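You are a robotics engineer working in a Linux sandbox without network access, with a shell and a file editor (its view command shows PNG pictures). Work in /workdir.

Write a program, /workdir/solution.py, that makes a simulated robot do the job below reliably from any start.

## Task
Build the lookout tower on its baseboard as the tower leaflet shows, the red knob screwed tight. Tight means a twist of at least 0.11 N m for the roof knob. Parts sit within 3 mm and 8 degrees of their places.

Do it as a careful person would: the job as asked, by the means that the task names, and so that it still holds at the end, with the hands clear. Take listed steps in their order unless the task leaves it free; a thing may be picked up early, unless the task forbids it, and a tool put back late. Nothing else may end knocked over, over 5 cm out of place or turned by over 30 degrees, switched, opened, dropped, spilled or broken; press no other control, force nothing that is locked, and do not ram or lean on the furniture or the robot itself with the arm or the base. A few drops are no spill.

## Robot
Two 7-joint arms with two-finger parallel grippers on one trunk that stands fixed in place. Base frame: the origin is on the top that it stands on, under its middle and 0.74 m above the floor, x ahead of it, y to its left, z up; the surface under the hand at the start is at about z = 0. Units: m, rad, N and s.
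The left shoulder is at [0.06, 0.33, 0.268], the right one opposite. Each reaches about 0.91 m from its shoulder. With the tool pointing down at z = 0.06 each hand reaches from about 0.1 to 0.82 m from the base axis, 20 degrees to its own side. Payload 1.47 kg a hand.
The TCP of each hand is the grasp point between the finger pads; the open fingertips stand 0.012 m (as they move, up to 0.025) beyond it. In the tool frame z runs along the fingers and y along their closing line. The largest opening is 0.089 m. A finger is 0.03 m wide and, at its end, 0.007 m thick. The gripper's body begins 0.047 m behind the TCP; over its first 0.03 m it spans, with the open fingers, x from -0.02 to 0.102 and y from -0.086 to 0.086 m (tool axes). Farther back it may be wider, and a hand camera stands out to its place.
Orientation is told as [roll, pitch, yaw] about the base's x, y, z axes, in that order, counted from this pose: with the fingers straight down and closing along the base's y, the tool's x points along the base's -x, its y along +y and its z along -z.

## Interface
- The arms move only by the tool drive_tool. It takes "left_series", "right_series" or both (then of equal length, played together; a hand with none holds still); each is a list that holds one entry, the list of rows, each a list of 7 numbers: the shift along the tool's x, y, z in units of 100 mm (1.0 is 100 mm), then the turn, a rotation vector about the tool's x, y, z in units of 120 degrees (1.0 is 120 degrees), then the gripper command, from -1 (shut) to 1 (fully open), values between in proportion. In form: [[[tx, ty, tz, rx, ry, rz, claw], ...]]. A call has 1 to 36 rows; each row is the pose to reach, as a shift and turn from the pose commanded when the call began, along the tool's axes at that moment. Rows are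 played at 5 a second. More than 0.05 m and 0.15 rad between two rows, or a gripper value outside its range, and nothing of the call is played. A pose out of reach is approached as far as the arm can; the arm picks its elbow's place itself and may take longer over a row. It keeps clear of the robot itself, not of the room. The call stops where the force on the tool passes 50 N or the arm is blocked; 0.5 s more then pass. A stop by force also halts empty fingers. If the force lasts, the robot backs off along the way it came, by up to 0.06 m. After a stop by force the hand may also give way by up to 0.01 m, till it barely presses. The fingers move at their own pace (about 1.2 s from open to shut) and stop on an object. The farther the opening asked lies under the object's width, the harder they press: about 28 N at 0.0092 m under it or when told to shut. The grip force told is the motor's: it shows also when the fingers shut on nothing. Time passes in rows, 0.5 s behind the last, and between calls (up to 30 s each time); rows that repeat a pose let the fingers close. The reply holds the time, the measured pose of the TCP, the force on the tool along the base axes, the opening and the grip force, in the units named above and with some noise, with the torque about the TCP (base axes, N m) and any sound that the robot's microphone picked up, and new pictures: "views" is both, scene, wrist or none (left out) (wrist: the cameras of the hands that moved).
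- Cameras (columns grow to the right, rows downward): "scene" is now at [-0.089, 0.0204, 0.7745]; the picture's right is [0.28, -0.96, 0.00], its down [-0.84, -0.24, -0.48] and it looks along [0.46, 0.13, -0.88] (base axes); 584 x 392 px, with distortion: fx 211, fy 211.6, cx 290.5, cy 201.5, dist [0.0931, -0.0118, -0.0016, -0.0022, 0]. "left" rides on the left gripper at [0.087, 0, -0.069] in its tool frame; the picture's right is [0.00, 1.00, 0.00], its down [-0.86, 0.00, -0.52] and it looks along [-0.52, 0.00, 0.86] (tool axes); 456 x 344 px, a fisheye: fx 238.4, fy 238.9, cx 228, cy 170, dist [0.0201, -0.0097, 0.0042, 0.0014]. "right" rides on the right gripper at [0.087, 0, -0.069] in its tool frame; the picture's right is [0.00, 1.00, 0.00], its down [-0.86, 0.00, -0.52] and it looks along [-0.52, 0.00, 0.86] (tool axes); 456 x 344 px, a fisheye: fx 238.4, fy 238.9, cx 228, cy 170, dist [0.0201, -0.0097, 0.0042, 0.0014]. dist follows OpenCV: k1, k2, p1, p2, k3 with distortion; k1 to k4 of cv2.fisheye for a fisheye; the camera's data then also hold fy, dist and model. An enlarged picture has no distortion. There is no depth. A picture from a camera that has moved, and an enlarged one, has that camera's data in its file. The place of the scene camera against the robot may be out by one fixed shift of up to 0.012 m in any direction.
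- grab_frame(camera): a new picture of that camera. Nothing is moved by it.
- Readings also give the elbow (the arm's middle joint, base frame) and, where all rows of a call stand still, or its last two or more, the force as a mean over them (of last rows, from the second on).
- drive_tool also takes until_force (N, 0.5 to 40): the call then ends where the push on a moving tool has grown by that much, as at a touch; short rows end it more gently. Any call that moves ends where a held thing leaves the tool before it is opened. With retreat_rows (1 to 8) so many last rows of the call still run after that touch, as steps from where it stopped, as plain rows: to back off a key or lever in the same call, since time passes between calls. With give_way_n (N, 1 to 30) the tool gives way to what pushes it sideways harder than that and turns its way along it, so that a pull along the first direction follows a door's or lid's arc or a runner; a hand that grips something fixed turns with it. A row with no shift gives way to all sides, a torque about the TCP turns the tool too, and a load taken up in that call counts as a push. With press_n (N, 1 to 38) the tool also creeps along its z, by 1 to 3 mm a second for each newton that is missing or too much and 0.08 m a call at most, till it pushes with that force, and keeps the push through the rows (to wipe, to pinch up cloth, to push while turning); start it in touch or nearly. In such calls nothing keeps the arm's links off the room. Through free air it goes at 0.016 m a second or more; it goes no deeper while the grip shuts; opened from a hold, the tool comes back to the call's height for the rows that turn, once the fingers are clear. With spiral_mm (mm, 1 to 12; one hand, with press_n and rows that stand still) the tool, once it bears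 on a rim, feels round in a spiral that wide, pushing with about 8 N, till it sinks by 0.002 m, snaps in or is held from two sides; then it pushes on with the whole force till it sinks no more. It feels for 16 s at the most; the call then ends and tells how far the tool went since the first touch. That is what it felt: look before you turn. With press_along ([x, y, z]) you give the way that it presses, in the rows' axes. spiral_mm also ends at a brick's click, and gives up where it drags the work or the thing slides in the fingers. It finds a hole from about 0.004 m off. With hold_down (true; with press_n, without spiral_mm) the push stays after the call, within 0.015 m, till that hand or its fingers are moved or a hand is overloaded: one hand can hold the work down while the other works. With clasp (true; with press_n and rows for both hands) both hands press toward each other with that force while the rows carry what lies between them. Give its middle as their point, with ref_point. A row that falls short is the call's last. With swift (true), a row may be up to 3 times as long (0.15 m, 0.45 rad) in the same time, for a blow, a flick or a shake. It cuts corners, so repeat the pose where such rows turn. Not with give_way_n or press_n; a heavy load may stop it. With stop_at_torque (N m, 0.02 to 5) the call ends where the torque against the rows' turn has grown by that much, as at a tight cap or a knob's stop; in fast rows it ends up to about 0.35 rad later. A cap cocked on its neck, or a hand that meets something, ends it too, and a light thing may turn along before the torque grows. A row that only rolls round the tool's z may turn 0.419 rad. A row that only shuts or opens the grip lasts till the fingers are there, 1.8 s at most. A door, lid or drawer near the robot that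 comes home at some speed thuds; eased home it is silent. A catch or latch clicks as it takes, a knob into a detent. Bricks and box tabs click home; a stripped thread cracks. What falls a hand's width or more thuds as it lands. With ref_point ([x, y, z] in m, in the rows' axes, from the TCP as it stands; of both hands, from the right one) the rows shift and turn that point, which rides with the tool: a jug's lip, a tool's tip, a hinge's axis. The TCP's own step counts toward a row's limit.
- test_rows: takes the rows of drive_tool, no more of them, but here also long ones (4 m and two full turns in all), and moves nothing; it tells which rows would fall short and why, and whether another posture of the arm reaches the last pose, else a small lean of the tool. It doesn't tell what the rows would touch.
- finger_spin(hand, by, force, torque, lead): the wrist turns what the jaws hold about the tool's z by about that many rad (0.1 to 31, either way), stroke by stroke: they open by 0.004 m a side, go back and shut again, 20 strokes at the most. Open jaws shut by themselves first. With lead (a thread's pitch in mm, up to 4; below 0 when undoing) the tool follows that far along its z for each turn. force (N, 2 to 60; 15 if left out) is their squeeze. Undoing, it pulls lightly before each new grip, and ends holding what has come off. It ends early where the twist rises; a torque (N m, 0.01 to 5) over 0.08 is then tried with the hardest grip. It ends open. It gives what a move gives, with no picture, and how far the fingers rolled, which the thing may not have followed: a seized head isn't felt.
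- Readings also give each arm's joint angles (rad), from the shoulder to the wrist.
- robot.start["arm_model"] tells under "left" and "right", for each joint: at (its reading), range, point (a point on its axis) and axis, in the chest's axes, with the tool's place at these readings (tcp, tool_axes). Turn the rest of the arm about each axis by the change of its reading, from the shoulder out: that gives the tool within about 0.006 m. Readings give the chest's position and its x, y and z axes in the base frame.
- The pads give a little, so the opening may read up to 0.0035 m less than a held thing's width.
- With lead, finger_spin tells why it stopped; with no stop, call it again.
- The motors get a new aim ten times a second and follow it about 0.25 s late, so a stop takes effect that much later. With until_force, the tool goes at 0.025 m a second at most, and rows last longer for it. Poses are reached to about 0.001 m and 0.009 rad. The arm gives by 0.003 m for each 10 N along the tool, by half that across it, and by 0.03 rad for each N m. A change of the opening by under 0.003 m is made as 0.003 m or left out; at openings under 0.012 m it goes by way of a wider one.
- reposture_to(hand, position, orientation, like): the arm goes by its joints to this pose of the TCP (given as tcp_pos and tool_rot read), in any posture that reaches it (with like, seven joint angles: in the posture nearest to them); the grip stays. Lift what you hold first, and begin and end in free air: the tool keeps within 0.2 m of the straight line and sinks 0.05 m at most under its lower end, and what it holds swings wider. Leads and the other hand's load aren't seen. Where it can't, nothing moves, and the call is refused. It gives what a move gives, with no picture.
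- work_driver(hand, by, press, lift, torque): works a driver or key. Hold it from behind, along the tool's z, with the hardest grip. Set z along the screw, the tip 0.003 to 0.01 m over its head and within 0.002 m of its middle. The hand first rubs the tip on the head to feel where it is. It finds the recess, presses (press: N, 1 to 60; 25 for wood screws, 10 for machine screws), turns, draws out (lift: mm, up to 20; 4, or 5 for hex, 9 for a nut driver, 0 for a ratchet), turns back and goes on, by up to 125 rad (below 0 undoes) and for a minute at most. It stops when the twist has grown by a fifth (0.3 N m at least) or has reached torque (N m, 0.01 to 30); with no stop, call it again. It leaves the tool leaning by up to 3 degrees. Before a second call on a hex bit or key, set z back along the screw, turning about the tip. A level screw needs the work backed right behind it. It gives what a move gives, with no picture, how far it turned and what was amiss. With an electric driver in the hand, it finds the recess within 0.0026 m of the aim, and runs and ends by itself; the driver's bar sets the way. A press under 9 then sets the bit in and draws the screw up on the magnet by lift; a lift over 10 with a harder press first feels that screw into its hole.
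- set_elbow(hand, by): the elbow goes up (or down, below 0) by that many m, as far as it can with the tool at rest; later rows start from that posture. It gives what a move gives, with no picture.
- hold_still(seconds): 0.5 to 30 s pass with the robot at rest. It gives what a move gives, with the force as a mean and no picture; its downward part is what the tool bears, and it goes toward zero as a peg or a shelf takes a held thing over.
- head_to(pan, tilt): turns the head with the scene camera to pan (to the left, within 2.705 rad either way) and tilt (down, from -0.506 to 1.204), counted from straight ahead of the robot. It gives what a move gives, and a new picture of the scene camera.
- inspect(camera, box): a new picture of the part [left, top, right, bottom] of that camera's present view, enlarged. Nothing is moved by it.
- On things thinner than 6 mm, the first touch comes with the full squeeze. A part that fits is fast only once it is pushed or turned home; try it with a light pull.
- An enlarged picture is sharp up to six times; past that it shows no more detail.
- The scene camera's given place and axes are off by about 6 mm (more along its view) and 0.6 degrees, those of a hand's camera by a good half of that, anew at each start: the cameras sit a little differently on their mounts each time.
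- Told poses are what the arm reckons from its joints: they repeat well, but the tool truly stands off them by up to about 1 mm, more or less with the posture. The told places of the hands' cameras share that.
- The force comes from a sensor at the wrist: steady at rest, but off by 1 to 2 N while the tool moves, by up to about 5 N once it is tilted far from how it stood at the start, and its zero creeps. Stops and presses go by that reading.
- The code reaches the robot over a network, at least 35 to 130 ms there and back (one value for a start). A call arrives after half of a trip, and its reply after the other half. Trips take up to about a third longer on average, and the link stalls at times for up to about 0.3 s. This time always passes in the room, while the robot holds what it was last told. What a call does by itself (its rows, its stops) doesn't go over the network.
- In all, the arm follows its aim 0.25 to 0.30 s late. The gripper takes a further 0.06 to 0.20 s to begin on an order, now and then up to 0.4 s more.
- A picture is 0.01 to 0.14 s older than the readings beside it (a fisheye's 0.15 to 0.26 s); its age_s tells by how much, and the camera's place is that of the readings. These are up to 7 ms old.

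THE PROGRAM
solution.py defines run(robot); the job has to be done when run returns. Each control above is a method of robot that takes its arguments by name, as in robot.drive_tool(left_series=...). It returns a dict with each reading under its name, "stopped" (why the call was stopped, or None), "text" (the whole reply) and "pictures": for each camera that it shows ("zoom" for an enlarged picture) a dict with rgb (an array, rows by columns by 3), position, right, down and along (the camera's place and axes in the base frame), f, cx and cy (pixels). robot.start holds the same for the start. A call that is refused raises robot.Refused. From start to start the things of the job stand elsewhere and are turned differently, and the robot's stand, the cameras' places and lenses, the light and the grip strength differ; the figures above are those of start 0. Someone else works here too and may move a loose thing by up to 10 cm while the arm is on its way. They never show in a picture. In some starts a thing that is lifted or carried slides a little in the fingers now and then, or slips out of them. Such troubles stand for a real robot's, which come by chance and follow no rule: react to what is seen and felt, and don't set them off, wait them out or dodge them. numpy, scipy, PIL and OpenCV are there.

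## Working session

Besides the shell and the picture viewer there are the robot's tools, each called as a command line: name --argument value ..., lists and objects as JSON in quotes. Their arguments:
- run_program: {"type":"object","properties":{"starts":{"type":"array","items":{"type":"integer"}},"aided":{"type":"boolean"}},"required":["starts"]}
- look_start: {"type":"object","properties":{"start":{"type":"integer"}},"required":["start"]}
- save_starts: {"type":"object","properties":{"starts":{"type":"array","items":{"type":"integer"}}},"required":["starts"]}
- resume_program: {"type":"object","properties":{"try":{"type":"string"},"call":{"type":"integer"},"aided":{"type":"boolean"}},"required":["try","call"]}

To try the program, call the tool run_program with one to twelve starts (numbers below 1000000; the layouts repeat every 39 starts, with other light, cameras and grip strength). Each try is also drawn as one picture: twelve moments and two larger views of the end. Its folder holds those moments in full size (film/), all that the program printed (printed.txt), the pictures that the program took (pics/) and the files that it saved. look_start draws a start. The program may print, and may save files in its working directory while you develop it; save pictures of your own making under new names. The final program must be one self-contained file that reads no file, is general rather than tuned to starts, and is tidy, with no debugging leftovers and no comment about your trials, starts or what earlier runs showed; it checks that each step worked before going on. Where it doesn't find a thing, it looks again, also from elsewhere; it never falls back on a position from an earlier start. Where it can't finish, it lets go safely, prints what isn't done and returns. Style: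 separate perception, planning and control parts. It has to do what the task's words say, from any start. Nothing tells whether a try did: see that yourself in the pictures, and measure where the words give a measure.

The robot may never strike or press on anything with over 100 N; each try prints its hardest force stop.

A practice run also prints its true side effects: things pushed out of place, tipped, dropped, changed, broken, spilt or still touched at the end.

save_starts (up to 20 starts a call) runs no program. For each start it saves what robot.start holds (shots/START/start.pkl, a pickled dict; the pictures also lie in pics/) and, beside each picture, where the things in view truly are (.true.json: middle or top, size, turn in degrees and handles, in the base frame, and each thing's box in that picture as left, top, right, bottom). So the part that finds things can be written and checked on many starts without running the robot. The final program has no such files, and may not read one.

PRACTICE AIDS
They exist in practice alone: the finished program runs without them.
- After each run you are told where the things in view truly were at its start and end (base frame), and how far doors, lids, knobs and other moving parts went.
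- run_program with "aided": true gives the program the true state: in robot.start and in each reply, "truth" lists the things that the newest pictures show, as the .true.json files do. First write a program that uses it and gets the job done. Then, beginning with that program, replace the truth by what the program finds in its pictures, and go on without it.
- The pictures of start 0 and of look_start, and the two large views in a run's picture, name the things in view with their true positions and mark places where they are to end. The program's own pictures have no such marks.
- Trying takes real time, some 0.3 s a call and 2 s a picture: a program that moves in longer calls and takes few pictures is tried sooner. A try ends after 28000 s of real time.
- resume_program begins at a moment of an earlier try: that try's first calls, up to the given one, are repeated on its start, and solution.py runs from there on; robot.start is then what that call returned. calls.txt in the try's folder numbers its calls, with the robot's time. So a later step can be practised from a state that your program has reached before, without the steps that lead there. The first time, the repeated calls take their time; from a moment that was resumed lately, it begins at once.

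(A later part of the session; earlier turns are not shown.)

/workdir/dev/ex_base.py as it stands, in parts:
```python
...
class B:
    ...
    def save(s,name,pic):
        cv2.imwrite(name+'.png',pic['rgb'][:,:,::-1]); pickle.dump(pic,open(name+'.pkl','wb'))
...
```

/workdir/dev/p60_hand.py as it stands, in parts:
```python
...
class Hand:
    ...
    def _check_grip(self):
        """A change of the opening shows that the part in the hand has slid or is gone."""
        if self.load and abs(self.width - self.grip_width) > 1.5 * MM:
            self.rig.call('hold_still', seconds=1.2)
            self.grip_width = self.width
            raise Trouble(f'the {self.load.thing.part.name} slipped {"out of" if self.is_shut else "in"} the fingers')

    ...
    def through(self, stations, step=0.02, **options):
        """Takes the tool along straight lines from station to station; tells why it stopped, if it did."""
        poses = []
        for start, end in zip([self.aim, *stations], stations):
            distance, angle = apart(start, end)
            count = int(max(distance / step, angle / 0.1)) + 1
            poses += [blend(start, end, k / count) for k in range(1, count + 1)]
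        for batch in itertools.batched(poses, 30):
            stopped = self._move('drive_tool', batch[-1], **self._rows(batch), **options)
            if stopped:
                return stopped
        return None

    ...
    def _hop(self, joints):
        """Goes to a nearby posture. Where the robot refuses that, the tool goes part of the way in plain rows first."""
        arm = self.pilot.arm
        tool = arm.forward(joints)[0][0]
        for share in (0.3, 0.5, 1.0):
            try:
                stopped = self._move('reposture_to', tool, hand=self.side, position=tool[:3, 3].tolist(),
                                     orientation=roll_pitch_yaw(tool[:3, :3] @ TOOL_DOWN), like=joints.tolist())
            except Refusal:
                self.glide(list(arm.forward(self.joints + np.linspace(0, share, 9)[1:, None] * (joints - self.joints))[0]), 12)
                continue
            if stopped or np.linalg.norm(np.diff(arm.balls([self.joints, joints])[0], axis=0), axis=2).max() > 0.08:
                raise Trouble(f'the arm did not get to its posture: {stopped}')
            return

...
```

run_program --starts '[114,115,116,117,118,119,120,121,122,123,124,125]'

```text
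start 114: the program ran to its end; ended at 1120 s after 542 calls; force stops 0; side effects: none; picture: runs/039_start114/film.png
truly, at the start (base frame, m): tower baseboard middle [0.306, 0.104, 0.018], turned 131.0 degrees; tower leg middle [0.237, 0.484, 0.067], turned -90.0 degrees; tower leg middle [0.237, 0.422, 0.067], turned -90.0 degrees; tower leg middle [0.237, 0.36, 0.067], turned -90.0 degrees; tower leg middle [0.237, 0.298, 0.067], turned -90.0 degrees; brace frame middle [0.377, 0.441, 0.022], turned -90.0 degrees; tower platform middle [0.178, -0.173, 0.061], turned -130.0 degrees; lookout room middle [0.233, -0.328, 0.031], turned -67.0 degrees; tower roof middle [0.393, -0.127, 0.027], turned 86.0 degrees; toy ladder middle [0.464, 0.353, 0.077], turned -96.0 degrees; roof knob middle [0.435, -0.206, 0.021], turned 122.0 degrees; steamer leaflet middle [0.604, 0.285, 0.133], turned -90.0 degrees; trestle board middle [0.327, 0.391, 0.009], turned -90.0 degrees; tower leaflet middle [0.604, -0.175, 0.133], turned -90.0 degrees; lookout board middle [0.316, -0.22, 0.005], turned -79.0 degrees
truly, at the end (base frame, m): tower baseboard middle [0.304, 0.103, 0.018], turned 132.0 degrees; tower leg middle [0.344, 0.091, 0.079], turned -177.0 degrees; tower leg middle [0.296, 0.144, 0.079], turned 168.0 degrees; tower leg middle [0.242, 0.096, 0.079], turned 123.0 degrees; tower leg middle [0.29, 0.043, 0.079], turned 153.0 degrees; brace frame middle [0.293, 0.094, 0.074], turned 41.0 degrees; tower platform middle [0.293, 0.094, 0.178], turned 131.0 degrees; lookout room middle [0.293, 0.093, 0.16], turned -49.0 degrees; tower roof middle [0.294, 0.093, 0.2], turned -49.0 degrees; toy ladder middle [0.344, 0.139, 0.089], turned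 132.0 degrees; roof knob middle [0.293, 0.094, 0.234], turned 123.0 degrees; long notched log middle [0.372, -0.649, 0.145], turned -90.0 degrees; short rough log middle [0.172, -0.65, 0.137], turned -91.0 degrees; long rough log middle [0.218, -0.67, 0.137], turned -91.0 degrees; shortest rough log middle [0.125, -0.64, 0.137], turned -90.0 degrees; long notched log middle [0.407, -0.65, 0.145], turned -91.0 degrees
truly, parts that move: mitre lock knob turns from 0 (shut) to 120 (open) degrees: -0 at the start, -0 to -0 on the way, -0 at the end; mitre gauge head turns from 0 (shut) to 60 (open) degrees: -0 at the start, -0 to -0 on the way, -0 at the end
brace frame: the brace frame slipped out of the fingers
roof: the roof is not where it was
The knob took a twist of 0.17 N m.
The tower is built.

start 115: the program ran to its end; ended at 1151 s after 518 calls; force stops 0; side effects: none; picture: runs/039_start115/film.png
truly, at the start (base frame, m): tower baseboard middle [0.275, 0.07, 0.018], turned 164.0 degrees; tower leg middle [0.207, 0.444, 0.067], turned -93.0 degrees; tower leg middle [0.203, 0.382, 0.067], turned -93.0 degrees; tower leg middle [0.2, 0.32, 0.067], turned -93.0 degrees; tower leg middle [0.196, 0.258, 0.067], turned -93.0 degrees; brace frame middle [0.344, 0.394, 0.022], turned -93.0 degrees; tower platform middle [0.205, -0.203, 0.061], turned 12.0 degrees; lookout room middle [0.307, -0.399, 0.031], turned 122.0 degrees; tower roof middle [0.403, -0.156, 0.027], turned 14.0 degrees; toy ladder middle [0.238, 0.572, 0.007], turned 160.0 degrees; roof knob middle [0.439, -0.32, 0.021], turned -122.0 degrees; tower leaflet middle [0.598, -0.19, 0.133], turned -89.0 degrees; lookout board middle [0.332, -0.276, 0.005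], turned -90.0 degrees; steamer leaflet middle [0.604, 0.285, 0.133], turned -90.0 degrees; trestle board middle [0.291, 0.346, 0.009], turned -93.0 degrees
truly, at the end (base frame, m): tower baseboard middle [0.275, 0.07, 0.018], turned 164.0 degrees; tower leg middle [0.315, 0.08, 0.079], turned -147.0 degrees; tower leg middle [0.246, 0.1, 0.079], turned 136.0 degrees; tower leg middle [0.295, 0.011, 0.079], turned 162.0 degrees; tower leg middle [0.226, 0.031, 0.079], turned -95.0 degrees; brace frame middle [0.271, 0.055, 0.074], turned 164.0 degrees; tower platform middle [0.271, 0.056, 0.178], turned -16.0 degrees; lookout room middle [0.271, 0.056, 0.16], turned -106.0 degrees; tower roof middle [0.271, 0.056, 0.2], turned 74.0 degrees; toy ladder middle [0.29, 0.121, 0.089], turned 164.0 degrees; roof knob middle [0.271, 0.056, 0.234], turned 139.0 degrees; long notched log middle [0.372, -0.649, 0.145], turned -91.0 degrees; short rough log middle [0.172, -0.65, 0.137], turned -92.0 degrees; long rough log middle [0.218, -0.67, 0.137], turned -91.0 degrees; shortest rough log middle [0.125, -0.64, 0.137], turned -90.0 degrees; long notched log middle [0.407, -0.65, 0.145], turned -91.0 degrees
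truly, parts that move: mitre lock knob turns from 0 (shut) to 120 (open) degrees: -0 at the start, -0 to -0 on the way, -0 at the end
The knob took a twist of 0.18 N m.
The tower is built.

start 116: the program ran to its end; ended at 1017 s after 478 calls; force stops 0; side effects: none; picture: runs/039_start116/film.png
truly, at the start (base frame, m): tower baseboard middle [0.317, 0.087, 0.018], turned -86.0 degrees; tower leg middle [0.188, 0.529, 0.067], turned -83.0 degrees; tower leg middle [0.195, 0.467, 0.067], turned -83.0 degrees; tower leg middle [0.202, 0.405, 0.067], turned -83.0 degrees; tower leg middle [0.21, 0.344, 0.067], turned -83.0 degrees; brace frame middle [0.332, 0.502, 0.022], turned -83.0 degrees; tower platform middle [0.261, -0.095, 0.061], turned 20.0 degrees; lookout room middle [0.428, -0.187, 0.031], turned 122.0 degrees; tower roof middle [0.426, -0.076, 0.027], turned 93.0 degrees; toy ladder middle [0.349, 0.339, 0.077], turned 28.0 degrees; roof knob middle [0.223, -0.287, 0.021], turned 52.0 degrees; tower leaflet middle [0.604, -0.125, 0.133], turned -90.0 degrees; lookout board middle [0.334, -0.192, 0.005], turned -95.0 degrees; steamer leaflet middle [0.604, 0.335, 0.133], turned -90.0 degrees; trestle board middle [0.288, 0.447, 0.009], turned -83.0 degrees
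truly, at the end (base frame, m): tower baseboard middle [0.317, 0.087, 0.018], turned -86.0 degrees; tower leg middle [0.293, 0.121, 0.079], turned 109.0 degrees; tower leg middle [0.299, 0.049, 0.079], turned -43.0 degrees; tower leg middle [0.37, 0.055, 0.079], turned -41.0 degrees; tower leg middle [0.364, 0.127, 0.079], turned -19.0 degrees; brace frame middle [0.332, 0.088, 0.074], turned -86.0 degrees; tower platform middle [0.332, 0.088, 0.178], turned 94.0 degrees; lookout room middle [0.332, 0.089, 0.16], turned -86.0 degrees; tower roof middle [0.332, 0.088, 0.2], turned -86.0 degrees; toy ladder middle [0.264, 0.083, 0.089], turned -86.0 degrees; roof knob middle [0.332, 0.088, 0.234], turned -106.0 degrees; long rough log middle [0.218, -0.62, 0.137], turned -91.0 degrees; long notched log middle [0.372, -0.599, 0.145], turned -90.0 degrees; short rough log middle [0.172, -0.6, 0.137], turned -91.0 degrees; longest rough log middle [0.305, -0.65, 0.137], turned -89.0 degrees; long notched log middle [0.407, -0.6, 0.145], turned -91.0 degrees
truly, parts that move: mitre lock knob turns from 0 (shut) to 120 (open) degrees: -0 at the start, -0 to -0 on the way, -0 at the end; mitre gauge head turns from 0 (shut) to 60 (open) degrees: -0 at the start, -0 to -0 on the way, -0 at the end
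The knob took a twist of 0.16 N m.
The tower is built.

start 117: the program ran to its end; ended at 1211 s after 555 calls; force stops 0; side effects: none; picture: runs/039_start117/film.png
truly, at the start (base frame, m): tower baseboard middle [0.347, 0.149, 0.018], turned 90.0 degrees; tower leg middle [0.239, 0.595, 0.067], turned -99.0 degrees; tower leg middle [0.229, 0.534, 0.067], turned -99.0 degrees; tower leg middle [0.22, 0.473, 0.067], turned -99.0 degrees; tower leg middle [0.211, 0.412, 0.067], turned -99.0 degrees; brace frame middle [0.371, 0.532, 0.022], turned -99.0 degrees; tower platform middle [0.181, -0.165, 0.061], turned -178.0 degrees; lookout room middle [0.309, -0.27, 0.031], turned 26.0 degrees; tower roof middle [0.408, -0.113, 0.027], turned -15.0 degrees; toy ladder middle [0.5, 0.423, 0.051], turned -98.0 degrees; roof knob middle [0.231, -0.266, 0.021], turned 78.0 degrees; tower leaflet middle [0.604, -0.075, 0.133], turned -90.0 degrees; trestle board middle [0.314, 0.49, 0.009], turned -99.0 degrees; lookout board middle [0.32, -0.181, 0.005], turned -76.0 degrees
truly, at the end (base frame, m): tower baseboard middle [0.347, 0.149, 0.018], turned 89.0 degrees; tower leg middle [0.368, 0.113, 0.079], turned -114.0 degrees; tower leg middle [0.368, 0.185, 0.079], turned -22.0 degrees; tower leg middle [0.297, 0.186, 0.079], turned 129.0 degrees; tower leg middle [0.296, 0.114, 0.079], turned 138.0 degrees; brace frame middle [0.332, 0.15, 0.074], turned 179.0 degrees; tower platform middle [0.333, 0.15, 0.178], turned -1.0 degrees; lookout room middle [0.333, 0.15, 0.16], turned 89.0 degrees; tower roof middle [0.333, 0.15, 0.2], turned 89.0 degrees; toy ladder middle [0.4, 0.149, 0.089], turned 89.0 degrees; roof knob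 middle [0.333, 0.15, 0.234], turned 131.0 degrees; long rough log middle [0.218, -0.57, 0.137], turned -91.0 degrees; long notched log middle [0.372, -0.549, 0.145], turned -91.0 degrees; short rough log middle [0.172, -0.55, 0.137], turned -92.0 degrees; longest rough log middle [0.305, -0.6, 0.137], turned -89.0 degrees; long notched log middle [0.407, -0.55, 0.145], turned -91.0 degrees
truly, parts that move: mitre lock knob turns from 0 (shut) to 120 (open) degrees: -0 at the start, -0 to -0 on the way, -0 at the end; mitre gauge head turns from 0 (shut) to 60 (open) degrees: -0 at the start, -0 to -0 on the way, -0 at the end
The knob took a twist of 0.17 N m.
ladder: the ladder is not where it was
ladder: the ladder is not where it was
The tower is built.

start 118: the program ran to its end; ended at 1370 s after 645 calls; force stops 0; side effects: none; picture: runs/039_start118/film.png
truly, at the start (base frame, m): tower baseboard middle [0.289, 0.015, 0.018], turned -156.0 degrees; tower leg middle [0.193, 0.46, 0.067], turned -84.0 degrees; tower leg middle [0.2, 0.398, 0.067], turned -84.0 degrees; tower leg middle [0.206, 0.337, 0.067], turned -84.0 degrees; tower leg middle [0.213, 0.275, 0.067], turned -84.0 degrees; brace frame middle [0.337, 0.432, 0.022], turned -84.0 degrees; tower platform middle [0.239, -0.195, 0.061], turned 28.0 degrees; lookout room middle [0.274, -0.364, 0.031], turned 47.0 degrees; tower roof middle [0.409, -0.307, 0.027], turned -167.0 degrees; toy ladder middle [0.405, 0.274, 0.077], turned 152.0 degrees; roof knob middle [0.498, -0.23, 0.016], turned -21.0 degrees; tower leaflet middle [0.604, -0.175, 0.133], turned -90.0 degrees; lookout board middle [0.325, -0.265, 0.005], turned -90.0 degrees; steamer leaflet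 middle [0.604, 0.285, 0.133], turned -90.0 degrees; trestle board middle [0.293, 0.377, 0.009], turned -84.0 degrees
truly, at the end (base frame, m): tower baseboard middle [0.289, 0.015, 0.018], turned -156.0 degrees; tower leg middle [0.313, 0.049, 0.079], turned -106.0 degrees; tower leg middle [0.277, -0.046, 0.079], turned -157.0 degrees; tower leg middle [0.343, -0.017, 0.079], turned 133.0 degrees; tower leg middle [0.248, 0.019, 0.079], turned -136.0 degrees; brace frame middle [0.295, 0.001, 0.074], turned -156.0 degrees; tower platform middle [0.295, 0.001, 0.178], turned -156.0 degrees; lookout room middle [0.295, 0.002, 0.16], turned -67.0 degrees; tower roof middle [0.295, 0.002, 0.2], turned -67.0 degrees; toy ladder middle [0.267, 0.064, 0.089], turned 24.0 degrees; roof knob middle [0.295, 0.001, 0.234], turned -134.0 degrees; long notched log middle [0.372, -0.649, 0.145], turned -91.0 degrees; short rough log middle [0.172, -0.65, 0.137], turned -92.0 degrees; long rough log middle [0.218, -0.67, 0.137], turned -91.0 degrees; shortest rough log middle [0.125, -0.64, 0.137], turned -90.0 degrees; long notched log middle [0.407, -0.65, 0.145], turned -91.0 degrees
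brace frame: the brace frame has shifted in the fingers
brace frame: something has been moved
knob: the knob slipped in the fingers
knob: the knob is not where it was
The knob took a twist of 0.17 N m.
The tower is built.

start 119: the program ran to its end; ended at 1045 s after 477 calls; force stops 0; side effects: none; picture: runs/039_start119/film.png
truly, at the start (base frame, m): tower baseboard middle [0.256, -0.04, 0.018], turned -6.0 degrees; tower leg middle [0.203, 0.381, 0.067], turned -82.0 degrees; tower leg middle [0.212, 0.319, 0.067], turned -82.0 degrees; tower leg middle [0.221, 0.258, 0.067], turned -82.0 degrees; tower leg middle [0.23, 0.197, 0.067], turned -82.0 degrees; brace frame middle [0.348, 0.359, 0.022], turned -82.0 degrees; tower platform middle [0.254, -0.323, 0.061], turned -92.0 degrees; lookout room middle [0.222, -0.486, 0.031], turned 179.0 degrees; tower roof middle [0.43, -0.348, 0.027], turned -119.0 degrees; toy ladder middle [0.409, 0.241, 0.077], turned 26.0 degrees; roof knob middle [0.19, -0.415, 0.021], turned 38.0 degrees; lookout board middle [0.316, -0.38, 0.005], turned -92.0 degrees; steamer leaflet middle [0.604, 0.185, 0.133], turned -90.0 degrees; tower leaflet middle [0.604, -0.275, 0.133], turned -90.0 degrees; long notched log middle [0.372, -0.749, 0.145], turned -90.0 degrees; long notched log middle [0.407, -0.75, 0.145], turned -91.0 degrees
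truly, at the end (base frame, m): tower baseboard middle [0.256, -0.04, 0.018], turned -6.0 degrees; tower leg middle [0.226, 0.015, 0.079], turned -96.0 degrees; tower leg middle [0.297, 0.007, 0.079], turned -87.0 degrees; tower leg middle [0.29, -0.064, 0.079], turned 16.0 degrees; tower leg middle [0.218, -0.057, 0.079], turned -75.0 degrees; brace frame middle [0.258, -0.025, 0.074], turned -6.0 degrees; tower platform middle [0.258, -0.026, 0.178], turned 174.0 degrees; lookout room middle [0.258, -0.026, 0.16], turned 174.0 degrees; tower roof middle [0.258, -0.026, 0.2], turned 174.0 degrees; toy ladder middle [0.251, -0.093, 0.089], turned -6.0 degrees; roof knob middle [0.258, -0.026, 0.234], turned 10.0 degrees; long notched log middle [0.372, -0.749, 0.145], turned -90.0 degrees; short rough log middle [0.172, -0.75, 0.137], turned -91.0 degrees; long rough log middle [0.218, -0.77, 0.137], turned -91.0 degrees; shortest rough log middle [0.125, -0.74, 0.137], turned -90.0 degrees; mitre lock knob middle [0.017, -0.72, 0.187], turned to 0.0 degrees (shut 0.0, open 120.0)
truly, parts that move: mitre lock knob turns from 0 (shut) to 120 (open) degrees: 0 at the start, 0 to 0 on the way, 0 at the end
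The knob took a twist of 0.16 N m.
The tower is built.

start 120: the program ran to its end; ended at 1172 s after 553 calls; force stops 0; side effects: none; picture: runs/039_start120/film.png
truly, at the start (base frame, m): tower baseboard middle [0.351, 0.082, 0.018], turned 18.0 degrees; tower leg middle [0.229, 0.508, 0.067], turned -89.0 degrees; tower leg middle [0.23, 0.446, 0.067], turned -89.0 degrees; tower leg middle [0.231, 0.384, 0.067], turned -89.0 degrees; tower leg middle [0.232, 0.322, 0.067], turned -89.0 degrees; brace frame middle [0.37, 0.467, 0.022], turned -89.0 degrees; tower platform middle [0.214, -0.204, 0.061], turned 139.0 degrees; lookout room middle [0.346, -0.396, 0.029], turned 176.0 degrees; tower roof middle [0.417, -0.193, 0.027], turned -115.0 degrees; toy ladder middle [0.346, 0.371, 0.077], turned 128.0 degrees; roof knob middle [0.345, -0.277, 0.021], turned 83.0 degrees; tower leaflet middle [0.597, -0.163, 0.133], turned -89.0 degrees; lookout board middle [0.29, -0.238, 0.005], turned -103.0 degrees; steamer leaflet middle [0.604, 0.285, 0.133], turned -90.0 degrees; trestle board middle [0.32, 0.417, 0.009], turned -89.0 degrees
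truly, at the end (base frame, m): tower baseboard middle [0.35, 0.084, 0.018], turned 17.0 degrees; tower leg middle [0.323, 0.053, 0.079], turned 88.0 degrees; tower leg middle [0.391, 0.074, 0.079], turned -48.0 degrees; tower leg middle [0.301, 0.122, 0.079], turned -91.0 degrees; tower leg middle [0.37, 0.143, 0.079], turned 9.0 degrees; brace frame middle [0.346, 0.098, 0.074], turned 17.0 degrees; tower platform middle [0.346, 0.098, 0.178], turned -73.0 degrees; lookout room middle [0.346, 0.098, 0.16], turned 16.0 degrees; tower roof middle [0.346, 0.098, 0.2], turned -164.0 degrees; toy ladder middle [0.366, 0.033, 0.089], turned 17.0 degrees; roof knob middle [0.346, 0.098, 0.234], turned 15.0 degrees; long notched log middle [0.372, -0.649, 0.145], turned -91.0 degrees; short rough log middle [0.172, -0.65, 0.137], turned -92.0 degrees; long rough log middle [0.218, -0.67, 0.137], turned -91.0 degrees; shortest rough log middle [0.125, -0.64, 0.137], turned -90.0 degrees; long notched log middle [0.407, -0.65, 0.145], turned -91.0 degrees
lookout room: the lookout room slipped out of the fingers
The knob took a twist of 0.18 N m.
The tower is built.

start 121: the program ran to its end; ended at 1067 s after 493 calls; force stops 0; side effects: none; picture: runs/039_start121/film.png
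truly, at the start (base frame, m): tower baseboard middle [0.294, 0.073, 0.018], turned 119.0 degrees; tower leg middle [0.199, 0.48, 0.067], turned -80.0 degrees; tower leg middle [0.21, 0.419, 0.067], turned -80.0 degrees; tower leg middle [0.221, 0.358, 0.067], turned -80.0 degrees; tower leg middle [0.232, 0.297, 0.067], turned -80.0 degrees; brace frame middle [0.345, 0.463, 0.022], turned -80.0 degrees; tower platform middle [0.185, -0.138, 0.06], turned -29.0 degrees; lookout room middle [0.254, -0.38, 0.031], turned 165.0 degrees; tower roof middle [0.383, -0.205, 0.027], turned -9.0 degrees; toy ladder middle [0.299, 0.328, 0.077], turned 125.0 degrees; roof knob middle [0.337, -0.329, 0.021], turned -74.0 degrees; steamer leaflet middle [0.604, 0.285, 0.133], turned -90.0 degrees; trestle board middle [0.304, 0.404, 0.009], turned -80.0 degrees; tower leaflet middle [0.585, -0.181, 0.133], turned -90.0 degrees; lookout board middle [0.303, -0.29, 0.005], turned -104.0 degrees
truly, at the end (base frame, m): tower baseboard middle [0.294, 0.073, 0.018], turned 119.0 degrees; tower leg middle [0.33, 0.052, 0.079], turned 162.0 degrees; tower leg middle [0.233, 0.08, 0.079], turned -165.0 degrees; tower leg middle [0.267, 0.017, 0.079], turned -160.0 degrees; tower leg middle [0.295, 0.115, 0.079], turned -108.0 degrees; brace frame middle [0.281, 0.066, 0.074], turned 118.0 degrees; tower platform middle [0.281, 0.066, 0.178], turned -62.0 degrees; lookout room middle [0.282, 0.066, 0.16], turned 28.0 degrees; tower roof middle [0.282, 0.066, 0.2], turned 28.0 degrees; toy ladder middle [0.341, 0.099, 0.089], turned 119.0 degrees; roof knob middle [0.281, 0.066, 0.234], turned 97.0 degrees; long notched log middle [0.372, -0.649, 0.145], turned -91.0 degrees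; short rough log middle [0.172, -0.65, 0.137], turned -92.0 degrees; long rough log middle [0.218, -0.67, 0.137], turned -91.0 degrees; shortest rough log middle [0.125, -0.64, 0.137], turned -90.0 degrees; long notched log middle [0.407, -0.65, 0.145], turned -91.0 degrees
platform: the platform slipped out of the fingers
The knob took a twist of 0.17 N m.
The tower is built.

start 122: the program ran to its end; ended at 1278 s after 651 calls; force stops 0; side effects: none; picture: runs/039_start122/film.png
truly, at the start (base frame, m): tower baseboard middle [0.265, -0.077, 0.018], turned 178.0 degrees; tower leg middle [0.213, 0.384, 0.067], turned -82.0 degrees; tower leg middle [0.221, 0.322, 0.067], turned -82.0 degrees; tower leg middle [0.229, 0.261, 0.067], turned -82.0 degrees; tower leg middle [0.237, 0.199, 0.067], turned -82.0 degrees; brace frame middle [0.357, 0.359, 0.022], turned -82.0 degrees; tower platform middle [0.232, -0.261, 0.061], turned 45.0 degrees; lookout room middle [0.207, -0.436, 0.031], turned -73.0 degrees; tower roof middle [0.399, -0.315, 0.027], turned 72.0 degrees; toy ladder middle [0.417, 0.278, 0.077], turned -150.0 degrees; roof knob middle [0.394, -0.231, 0.021], turned 41.0 degrees; steamer leaflet middle [0.604, 0.185, 0.133], turned -90.0 degrees; tower leaflet middle [0.59, -0.285, 0.133], turned -92.0 degrees; lookout board middle [0.325, -0.319, 0.005], turned -91.0 degrees
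truly, at the end (base frame, m): tower baseboard middle [0.265, -0.077, 0.018], turned 178.0 degrees; tower leg middle [0.3, -0.129, 0.079], turned -131.0 degrees; tower leg middle [0.228, -0.127, 0.079], turned -81.0 degrees; tower leg middle [0.23, -0.055, 0.079], turned -75.0 degrees; tower leg middle [0.302, -0.057, 0.079], turned -39.0 degrees; brace frame middle [0.265, -0.092, 0.074], turned 178.0 degrees; tower platform middle [0.265, -0.092, 0.178], turned -92.0 degrees; lookout room middle [0.265, -0.092, 0.16], turned 178.0 degrees; tower roof middle [0.265, -0.092, 0.2], turned -3.0 degrees; toy ladder middle [0.267, -0.024, 0.089], turned 179.0 degrees; roof knob middle [0.265, -0.092, 0.234], turned -92.0 degrees; long notched log middle [0.372, -0.749, 0.145], turned -91.0 degrees; short rough log middle [0.172, -0.75, 0.137], turned -92.0 degrees; long rough log middle [0.218, -0.77, 0.137], turned -91.0 degrees; shortest rough log middle [0.125, -0.74, 0.137], turned -90.0 degrees; mitre lock knob middle [0.017, -0.72, 0.187], turned to -0.0 degrees (shut 0.0, open 120.0)
truly, parts that move: mitre lock knob turns from 0 (shut) to 120 (open) degrees: -0 at the start, -0 to -0 on the way, -0 at the end; mitre gauge head turns from 0 (shut) to 60 (open) degrees: -0 at the start, -0 to -0 on the way, -0 at the end
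lookout room: the lookout room slipped out of the fingers
lookout room: the knob is not where it was
lookout room: the lookout room slipped out of the fingers
lookout room: the lookout room slipped out of the fingers
lookout room: the lookout room slipped out of the fingers
The knob took a twist of 0.17 N m.
The tower is built.

start 123: the program ran to its end; ended at 1330 s after 759 calls; force stops 0; side effects: none; picture: runs/039_start123/film.png
truly, at the start (base frame, m): tower baseboard middle [0.307, 0.029, 0.018], turned 95.0 degrees; tower leg middle [0.219, 0.448, 0.067], turned -93.0 degrees; tower leg middle [0.215, 0.386, 0.067], turned -93.0 degrees; tower leg middle [0.212, 0.325, 0.067], turned -93.0 degrees; tower leg middle [0.208, 0.263, 0.067], turned -93.0 degrees; brace frame middle [0.356, 0.397, 0.022], turned -93.0 degrees; tower platform middle [0.195, -0.156, 0.061], turned 31.0 degrees; lookout room middle [0.41, -0.294, 0.031], turned -85.0 degrees; tower roof middle [0.4, -0.18, 0.027], turned 49.0 degrees; toy ladder middle [0.411, 0.27, 0.077], turned 158.0 degrees; roof knob middle [0.391, -0.378, 0.021], turned 119.0 degrees; tower leaflet middle [0.592, -0.206, 0.133], turned -91.0 degrees; lookout board middle [0.279, -0.269, 0.005], turned -98.0 degrees; steamer leaflet middle [0.604, 0.285, 0.133], turned -90.0 degrees; trestle board middle [0.303, 0.35, 0.009], turned -93.0 degrees
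truly, at the end (base frame, m): tower baseboard middle [0.307, 0.029, 0.018], turned 95.0 degrees; tower leg middle [0.331, -0.005, 0.079], turned 157.0 degrees; tower leg middle [0.325, 0.067, 0.079], turned 174.0 degrees; tower leg middle [0.26, -0.011, 0.079], turned -176.0 degrees; tower leg middle [0.253, 0.061, 0.079], turned 178.0 degrees; brace frame middle [0.291, 0.026, 0.131], turned 94.0 degrees; tower platform middle [0.195, -0.156, 0.061], turned 31.0 degrees; lookout room middle [0.41, -0.294, 0.031], turned -85.0 degrees; tower roof middle [0.4, -0.18, 0.027], turned 49.0 degrees; toy ladder middle [0.411, 0.27, 0.077], turned 158.0 degrees; roof knob middle [0.391, -0.378, 0.021], turned 119.0 degrees; long notched log middle [0.372, -0.649, 0.145], turned -91.0 degrees; short rough log middle [0.172, -0.65, 0.137], turned -92.0 degrees; long rough log middle [0.218, -0.67, 0.137], turned -91.0 degrees; shortest rough log middle [0.125, -0.64, 0.137], turned -90.0 degrees; long notched log middle [0.407, -0.65, 0.145], turned -91.0 degrees
platform: the tower is not to be seen
platform: the tower is not to be seen
platform: the tower is not to be seen
platform: the tower is not to be seen
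platform: the tower is not to be seen
platform: the tower is not to be seen
platform: the tower is not to be seen
platform: the tower is not to be seen
platform: the tower is not to be seen
platform: the tower is not to be seen
platform: the tower is not to be seen
platform: the tower is not to be seen
platform: the tower is not to be seen
platform: the tower is not to be seen
platform: the tower is not to be seen
platform: the tower is not to be seen
Giving up: the platform could not be fitted
Not done: platform, lookout room, roof, knob, ladder

start 124: the program ran to its end; ended at 962 s after 464 calls; force stops 0; side effects: none; picture: runs/039_start124/film.png
truly, at the start (base frame, m): tower baseboard middle [0.266, 0.129, 0.018], turned 102.0 degrees; tower leg middle [0.204, 0.564, 0.067], turned -88.0 degrees; tower leg middle [0.206, 0.502, 0.067], turned -88.0 degrees; tower leg middle [0.208, 0.44, 0.067], turned -88.0 degrees; tower leg middle [0.211, 0.378, 0.067], turned -88.0 degrees; brace frame middle [0.345, 0.526, 0.022], turned -88.0 degrees; tower platform middle [0.183, -0.127, 0.059], turned 90.0 degrees; lookout room middle [0.361, -0.047, 0.028], turned 43.0 degrees; tower roof middle [0.429, -0.176, 0.027], turned 8.0 degrees; toy ladder middle [0.331, 0.357, 0.077], turned 19.0 degrees; roof knob middle [0.344, -0.219, 0.021], turned 140.0 degrees; tower leaflet middle [0.604, -0.075, 0.133], turned -90.0 degrees; lookout board middle [0.335, -0.193, 0.005], turned -93.0 degrees; steamer leaflet middle [0.604, 0.385, 0.133], turned -90.0 degrees; trestle board middle [0.297, 0.474, 0.009], turned -88.0 degrees
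truly, at the end (base frame, m): tower baseboard middle [0.266, 0.129, 0.018], turned 101.0 degrees; tower leg middle [0.294, 0.098, 0.079], turned -98.0 degrees; tower leg middle [0.279, 0.169, 0.079], turned 112.0 degrees; tower leg middle [0.209, 0.154, 0.079], turned -170.0 degrees; tower leg middle [0.224, 0.084, 0.079], turned 163.0 degrees; brace frame middle [0.252, 0.126, 0.074], turned -169.0 degrees; tower platform middle [0.252, 0.126, 0.178], turned -79.0 degrees; lookout room middle [0.252, 0.126, 0.16], turned 11.0 degrees; tower roof middle [0.252, 0.126, 0.2], turned 11.0 degrees; toy ladder middle [0.318, 0.14, 0.089], turned 102.0 degrees; roof knob middle [0.252, 0.126, 0.234], turned 75.0 degrees; long rough log middle [0.218, -0.57, 0.137], turned -91.0 degrees; long notched log middle [0.372, -0.549, 0.145], turned -90.0 degrees; short rough log middle [0.172, -0.55, 0.137], turned -91.0 degrees; longest rough log middle [0.305, -0.6, 0.137], turned -89.0 degrees; long notched log middle [0.407, -0.55, 0.145], turned -91.0 degrees
truly, parts that move: mitre gauge head turns from 0 (shut) to 60 (open) degrees: -0 at the start, -0 to -0 on the way, -0 at the end
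The knob took a twist of 0.16 N m.
The tower is built.

start 125: the program ran to its end; ended at 1340 s after 673 calls; force stops 0; side effects: none; picture: runs/039_start125/film.png
truly, at the start (base frame, m): tower baseboard middle [0.279, 0.056, 0.018], turned -61.0 degrees; tower leg middle [0.227, 0.479, 0.067], turned -102.0 degrees; tower leg middle [0.213, 0.419, 0.067], turned -102.0 degrees; tower leg middle [0.2, 0.358, 0.067], turned -102.0 degrees; tower leg middle [0.187, 0.297, 0.067], turned -102.0 degrees; brace frame middle [0.354, 0.407, 0.022], turned -102.0 degrees; tower platform middle [0.211, -0.15, 0.061], turned 74.0 degrees; lookout room middle [0.394, -0.281, 0.031], turned -47.0 degrees; tower roof middle [0.433, -0.177, 0.027], turned 179.0 degrees; toy ladder middle [0.427, 0.382, 0.077], turned 93.0 degrees; roof knob middle [0.288, -0.398, 0.021], turned 31.0 degrees; steamer leaflet middle [0.604, 0.285, 0.133], turned -90.0 degrees; tower leaflet middle [0.604, -0.175, 0.133], turned -90.0 degrees; trestle board middle [0.295, 0.369, 0.009], turned -102.0 degrees; lookout board middle [0.335, -0.279, 0.005], turned -96.0 degrees
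truly, at the end (base frame, m): tower baseboard middle [0.279, 0.057, 0.018], turned -61.0 degrees; tower leg middle [0.243, 0.077, 0.079], turned 51.0 degrees; tower leg middle [0.279, 0.015, 0.079], turned 94.0 degrees; tower leg middle [0.341, 0.05, 0.079], turned 76.0 degrees; tower leg middle [0.305, 0.113, 0.079], turned -50.0 degrees; brace frame middle [0.292, 0.064, 0.074], turned 29.0 degrees; tower platform middle [0.292, 0.064, 0.178], turned 29.0 degrees; lookout room middle [0.292, 0.064, 0.16], turned 29.0 degrees; tower roof middle [0.292, 0.064, 0.2], turned -61.0 degrees; toy ladder middle [0.232, 0.031, 0.089], turned -61.0 degrees; roof knob middle [0.292, 0.064, 0.234], turned -81.0 degrees; long notched log middle [0.372, -0.649, 0.145], turned -91.0 degrees; short rough log middle [0.172, -0.65, 0.137], turned -92.0 degrees; long rough log middle [0.218, -0.67, 0.137], turned -91.0 degrees; shortest rough log middle [0.125, -0.64, 0.137], turned -90.0 degrees; long notched log middle [0.407, -0.65, 0.145], turned -91.0 degrees
brace frame: the brace frame slipped out of the fingers
brace frame: the brace frame slipped out of the fingers
lookout room: something has been moved
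knob: the knob is not where it was
The knob took a twist of 0.16 N m.
The tower is built.
```

```bash
cd /workdir && awk '$1>215 && $1<300' runs/039_start123/calls.txt | tr '\n' ';' | sed 's/drive_tool/d/g; s/ s / /g; s/hold_still/h/g; s/reposture_to/r/g'; echo; python - <<'E'
from PIL import Image, ImageDraw
import glob
calls=[l.split() for l in open('runs/039_start123/calls.txt')]
ins=[int(c[0]) for c in calls if c[-1]=='inspect']
fs=sorted(glob.glob('runs/039_start123/pics/*_zoom.png'))
sel=[(n,f) for n,f in zip(ins,fs) if n>232][:12]
W=Image.new('RGB',(4*380,3*380))
for i,(n,f) in enumerate(sel):
    im=Image.open(f).convert('RGB'); im.thumbnail((380,380))
    ImageDraw.Draw(im).text((3,3),f'{n} {f[-12:-9]}',fill='yellow')
    W.paste(im,(i%4*380,i//4*380))
W.save('/tmp/m.png')
E
sed -n '/def follow_tower/,/def follow_load/p' dev/p30_stock.py; cat dev/p18_tower.py
```

```text
216 403.4 h;217 403.5 inspect;218 404.6 d;219 406.8 d;220 408.0 d;221 410.3 d;222 411.2 d;223 412.4 d;224 413.6 d;225 430.9 d;226 431.8 d;227 433.0 d;228 434.1 d;229 435.6 d;230 439.2 d;231 440.9 r;232 442.0 h;233 442.1 inspect;234 444.5 r;235 445.6 h;236 445.7 inspect;237 447.4 r;238 448.6 h;239 448.7 inspect;240 450.7 r;241 451.9 h;242 452.0 inspect;243 455.1 r;244 456.2 h;245 456.4 inspect;246 459.5 r;247 460.6 h;248 460.7 inspect;249 464.2 r;250 465.3 h;251 465.4 inspect;252 473.8 r;253 474.9 h;254 475.0 inspect;255 477.8 r;256 478.9 h;257 479.1 inspect;258 482.2 r;259 483.3 h;260 483.4 inspect;261 485.7 r;262 486.9 h;263 487.0 inspect;264 495.2 r;265 496.4 h;266 496.5 inspect;267 499.0 r;268 500.1 h;269 500.2 inspect;270 503.9 r;271 505.0 h;272 505.2 inspect;273 506.8 r;274 507.9 h;275 508.0 inspect;276 511.4 r;277 512.5 h;278 512.7 inspect;279 515.8 r;280 516.9 h;281 517.1 inspect;282 521.8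 r;283 523.0 h;284 523.1 inspect;285 531.7 r;286 532.9 h;287 533.0 inspect;288 535.8 r;289 536.9 h;290 537.0 inspect;291 539.3 r;292 540.4 h;293 540.5 inspect;294 544.5 r;295 545.6 h;296 545.7 inspect;297 552.4 r;298 553.6 h;299 553.7 inspect;
    def follow_tower(self, views, covers=()):
        """Corrects the tower's place; tells whether it is still about where it was."""
        tower = self.world.tower
        shape, covers = tower.shape, [*covers, *self.world.covers(tower.place[:3, 3], tower.things)]
        if not in_sight(shape, tower.place, views, covers):
            return True
        place = fit(shape, tower.place, views, COARSE + FINE[2:], FLAT, covers=covers)
        note('tower', (place[:3, 3] - tower.place[:3, 3]) / MM, np.degrees(wrap(yaw_of(place) - yaw_of(tower.place))), round(support(shape, place, views, covers), 2))
        if support(shape, place, views, covers) < CLEAR:
            return False
        tower.move_to(place)
        return True

    def find_tower(self, views):
        """Looks for the tower around its last place, and tells whether the views bear out a new one."""
        tower = self.world.tower
        last = tower.place
        whole = Part('tower', tower.shape, BASEBOARD.colour, 1)
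        covers = self.world.covers(last[:3, 3], tower.things)
        _, place = search(whole, views, self.spots(apply(last, whole.shape.middle), 0.15) * [1, 1, 0], covers)
        if place is not None:
            tower.move_to(yawed([*place[:2, 3], 0], yaw_of(place)))
            if self.follow_tower(views):
                return True
            tower.move_to(last)
        return False

    def offset_from_seat(self, step, views):
        """How far the views show a built part off its seat: inf if it is gone, None if they cannot tell."""
        thing = self.world.tower.built[step]
        shape, covers = thing.part.shape, self.world.covers(thing.middle, [thing])
        if not in_sight(shape, thing.place, views, covers):
            return None
        place = fit(shape, thing.place, views, COARSE + FINE[2:], spread((1, 1, 3), (1, 1, 3)), covers=covers)
        note('seat', step.label, (place[:3, 3] - thing.place[:3, 3]) / MM, round(np.degrees(tilt_of(place)), 1), round(support(shape, place, views, covers), 2))
        if support(shape, place, views, covers) < CLEAR - 0.1:
            return np.inf
        return float(np.linalg.norm(apply(place, shape.middle) - thing.middle))

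    def follow_load(self, load, tool, view):


class Step:
    """One part to fit: its seat on the baseboard, how far it slides on, and how much of that is screwed (in mm)."""

    def __init__(self, label, part, seat, slide, thread=0.0):
        self.label, self.part = label, part
        self.seat, self.slide, self.thread = pose(np.array(seat) * MM), slide * MM, thread * MM


TOLERANCE = 2.5 * MM
DECK_LEVEL = BOARD_TOP + LEG_TOP
STEPS = [Step(f'leg {k + 1}', LEG, (a * LEG_SPREAD, TOWER_AXIS + b * LEG_SPREAD, BOARD_TOP), 14)
         for k, (a, b) in enumerate(QUADRANTS)]
STEPS += [Step('brace frame', FRAME, (0, TOWER_AXIS, BOARD_TOP + LEG_SHOULDER), 67),
          Step('platform', PLATFORM, (0, TOWER_AXIS, DECK_LEVEL), 10.5)]
STEPS += [Step(part.name, part, (0, TOWER_AXIS, DECK_LEVEL + height), SCREW_TOP - height, thread) for part, height, thread in
          ((ROOM, DECK, 0), (ROOF, DECK + ROOM_HEIGHT, 0), (KNOB, DECK + ROOM_HEIGHT + ROOF_HEIGHT, 8.5))]
STEPS += [Step('ladder', LADDER, (0, -52.9, BOARD_TOP), 10)]
KNOB_STEP = STEPS[-2]


class Tower:
    """The baseboard and what is built on it so far."""

    def __init__(self, baseboard):
        self.baseboard = baseboard
        self.built = {}
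        self.in_doubt = False

    @property
    def place(self):
        return self.baseboard.place

    @property
    def things(self):
        return [self.baseboard, *self.built.values()]

    @property
    def steps_left(self):
        return [step for step in STEPS if step not in self.built]

    @property
    def shape(self):
        shape = Shape()
        for thing in self.things:
            shape.add(thing.part.shape, inverse(self.place) @ thing.place)
        return shape

    def move_to(self, place):
        change = place @ inverse(self.place)
        for thing in self.things:
            thing.place = change @ thing.place

    def seat(self, step):
        return self.place @ step.seat

    def bears(self, step, thing):
        """Whether a loose part is on the step's seat, or on the thread over it."""
        rise = np.clip(thing.place[2, 3] - self.seat(step)[2, 3], 0, step.thread)
        return thing.part is step.part and step.part.mismatch(thing.place, shifted(self.seat(step), EZ * rise)) < TOLERANCE

    def perches(self):
        """Points on and about the tower on which a part may have stuck or landed."""
        across, up = np.arange(-56, 57, 4) * MM, np.arange(BOARD_TOP * MM, self.shape.bounds[1, 2] + 0.01, 0.005)
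        return apply(self.place @ pose(EY * TOWER_AXIS * MM), list(itertools.product(across, across, up)))
```

View /tmp/m.png

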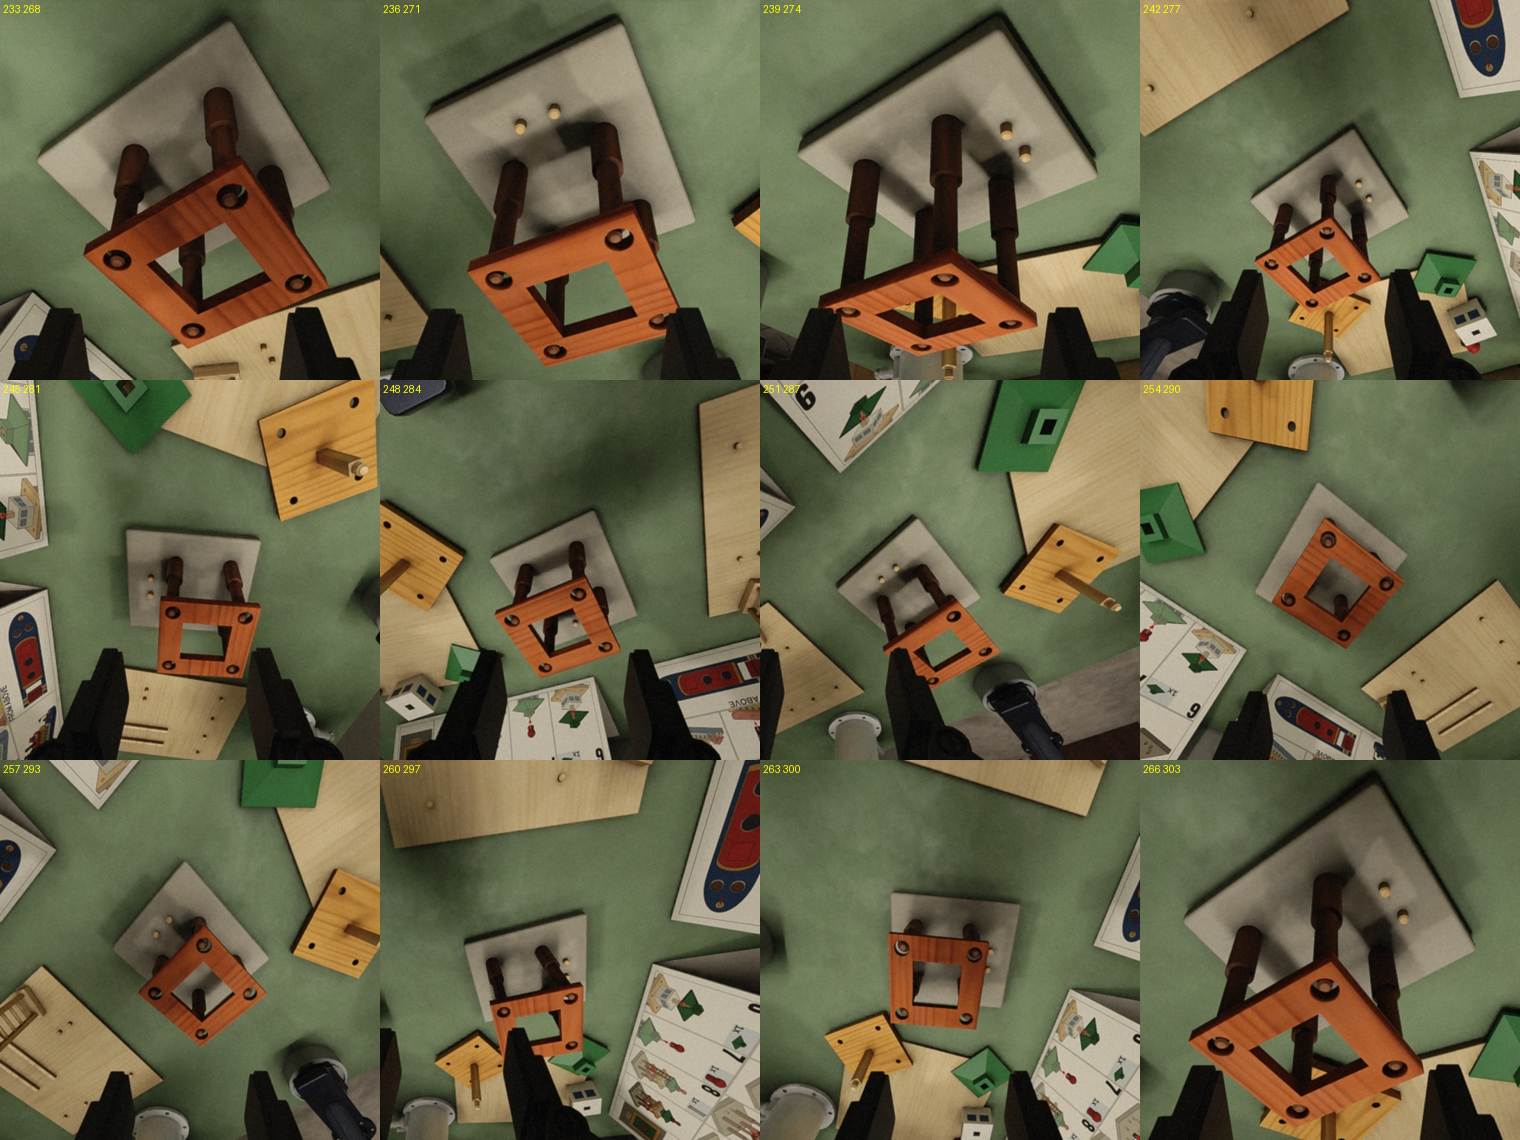

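```bash
cd /workdir && awk '$1>188 && $1<219' runs/039_start123/calls.txt | tr '\n' ';' | sed 's/drive_tool/d/g; s/ s / /g; s/hold_still/h/g; s/reposture_to/r/g'; echo; python - <<'E'
from PIL import Image, ImageDraw
import glob,json
calls=[l.split() for l in open('runs/039_start123/calls.txt')]
ins=[int(c[0]) for c in calls if c[-1]=='inspect']
fs=sorted(glob.glob('runs/039_start123/pics/*_zoom.png'))
sel=[(n,f) for n,f in zip(ins,fs) if n<220][-6:]
W=Image.new('RGB',(3*456,2*456))
for i,(n,f) in enumerate(sel):
    im=Image.open(f).convert('RGB')
    ImageDraw.Draw(im).text((3,3),f'{n} {f[-12:-9]}',fill='yellow')
    W.paste(im,(i%3*456,i//3*456)); print(n,open(f[:-3]+'json').read())
W.save('/tmp/m.png')
E
sed -n '/^def make_leg/,/^def make_platform/p' dev/p15_parts.py; grep -a -h "short brace" runs/0{22,23,24,26,31,38}_*/log.txt | awk '$5>2.2' | head -30;  grep -a -h "short brace" runs/0{22,23,24,26,31,38}_*/log.txt | wc -l
```

```text
189 355.5 d;190 363.4 d;191 364.5 h;192 364.6 inspect;193 366.0 d;194 368.7 r;195 368.8 test_rows;196 370.0 h;197 370.1 inspect;198 376.9 d;199 378.0 h;200 378.2 inspect;201 381.1 d;202 382.5 d;203 390.4 d;204 391.6 h;205 391.7 inspect;206 394.6 r;207 394.8 test_rows;208 395.9 h;209 396.0 inspect;210 396.2 inspect;211 398.9 d;212 399.8 d;213 400.9 h;214 401.0 inspect;215 402.3 d;216 403.4 h;217 403.5 inspect;218 404.6 d;
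200 {"position": [0.4006, 0.478, 0.1452], "right": [0.9978, -0.0671, -0.0055], "down": [-0.0549, -0.8582, 0.5104], "along": [-0.039, -0.5089, -0.8599], "f": 314.1, "cx": 357.9, "cy": 184.7, "age_s": 0.2}
205 {"position": [0.4006, 0.4766, 0.2929], "right": [0.9977, -0.0674, -0.0053], "down": [-0.0552, -0.858, 0.5107], "along": [-0.039, -0.5093, -0.8598], "f": 250.9, "cx": 376.0, "cy": 135.2, "age_s": 0.207}
209 {"position": [0.2607, -0.0635, 0.2957], "right": [-0.9973, -0.0726, 0.0022], "down": [-0.0609, 0.853, 0.5183], "along": [-0.0395, 0.5168, -0.8552], "f": 250.4, "cx": 371.9, "cy": 137.7, "age_s": 0.214}
210 {"position": [0.2607, -0.0635, 0.2957], "right": [-0.9973, -0.0726, 0.0022], "down": [-0.0609, 0.8531, 0.5182], "along": [-0.0395, 0.5168, -0.8552], "f": 133.6, "cx": 286.3, "cy": 169.2, "age_s": 0.184}
214 {"position": [0.2612, -0.0618, 0.249], "right": [-0.9966, -0.0821, -0.006], "down": [-0.0736, 0.8566, 0.5107], "along": [-0.0368, 0.5094, -0.8597], "f": 248.4, "cx": 372.5, "cy": 138.7, "age_s": 0.192}
217 {"position": [0.2629, -0.0597, 0.238], "right": [-0.9959, -0.09, -0.0054], "down": [-0.0802, 0.8554, 0.5119], "along": [-0.0415, 0.5101, -0.8591], "f": 249.4, "cx": 373.7, "cy": 137.5, "age_s": 0.194}
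def make_leg():
    shape = Shape(2.5).rod((0, 0, 0), (0, 0, LEG_SHOULDER), 10)
    shape.rod((0, 0, LEG_SHOULDER), (0, 0, 104), 7, edges='side').rod((0, 0, 104), (0, 0, LEG_TOP), 7, 6.3, edges='high')
    shape.rod((0, 0, LEG_TOP), (0, 0, 113.5), 4, edges='high side').rod((0, 0, 113.5), (0, 0, 115), 4, 2.5, edges='')
    grasps = [Grasp((0, 0, 80), 14, lean, cost=cost, fits=True)
              for lean, cost in ((0, 0), (-15, 0.4), (15, 0.5), (-30, 1), (30, 1.4))]
    grasps += [Grasp((0, 0, 80), 14, lean, depth) for lean in (45, 60, 75, 90, -45) for depth in (3, 6, 14)]
    for height, slant, sign in itertools.product((0, 15, 30, 45, 68, 80, 92, 104), range(-45, 46, 15), (1, -1)):
        sin, cos = abs(np.sin(np.radians(slant))), np.cos(np.radians(slant))
        thick = height < LEG_SHOULDER
        if thick or height > LEG_SHOULDER + 2 + (15 + 7 * sin) / cos:
            cost = 0.3 + abs(slant) / 40 + min(abs(height - 30), abs(height - 80)) / 25
            grasps.append(Grasp((0, 0, height), 20 if thick else 14, sign * (90 + slant), (7.5 - 15 * sin) / cos, cost=cost))
    grasps += [Grasp((0, 0, LEG_SHOULDER / 2), LEG_SHOULDER, 0, -6.7, aside, cost=2.5 + abs(aside) / 20, roll=roll)
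               for roll in (-90, 90) for aside in (0, -6, 6, -12, 12)]
    return Part('leg', shape, 'brown', 0, grasps, (0, 90), (0, 90), (*range(8, 90, 8), 98))


def make_frame():
    shape = Shape()
    for k in range(4):
        shape.add(Shape().block((49, 12), 0, 10, (0, 37), edges=''), yawed((0, 0, 0), k * np.pi / 2))
    for half in (49, 25):
        low, high = Shape.rectangle((half, half), 0), Shape.rectangle((half, half), 10)
        shape.outline(low).outline(high)
    for a, b in QUADRANTS:
        shape.circle((a * LEG_SPREAD, b * LEG_SPREAD, 10), 7.6)
    grasps = [Grasp((0, 37, 5), 24, 0, depth, swing=swing, cost=cost, fits=True)
              for swing in (0, 180) for depth, cost in ((3.5, 0), (2.5, 0.3))]
    grasps += [Grasp((0, 37, 5), 24, lean, 3.5, swing=swing, cost=0.5) for swing in (0, 180) for lean in (-30, 30)]
    grasps += [Grasp((0, 40, 5), 10, 0, 8, swing=swing, cost=0.5, roll=roll) for swing, roll in ((0, -90), (180, 90))]
    return Part('brace frame', shape, 'rust', 4, grasps, (0, 25, 50), (0,), range(8, 90, 8))


def make_platform():
#224 short brace frame 56.3 [0.13,-1.6]
#219 short brace frame 56.9 [0.47,-0.38]
61
```

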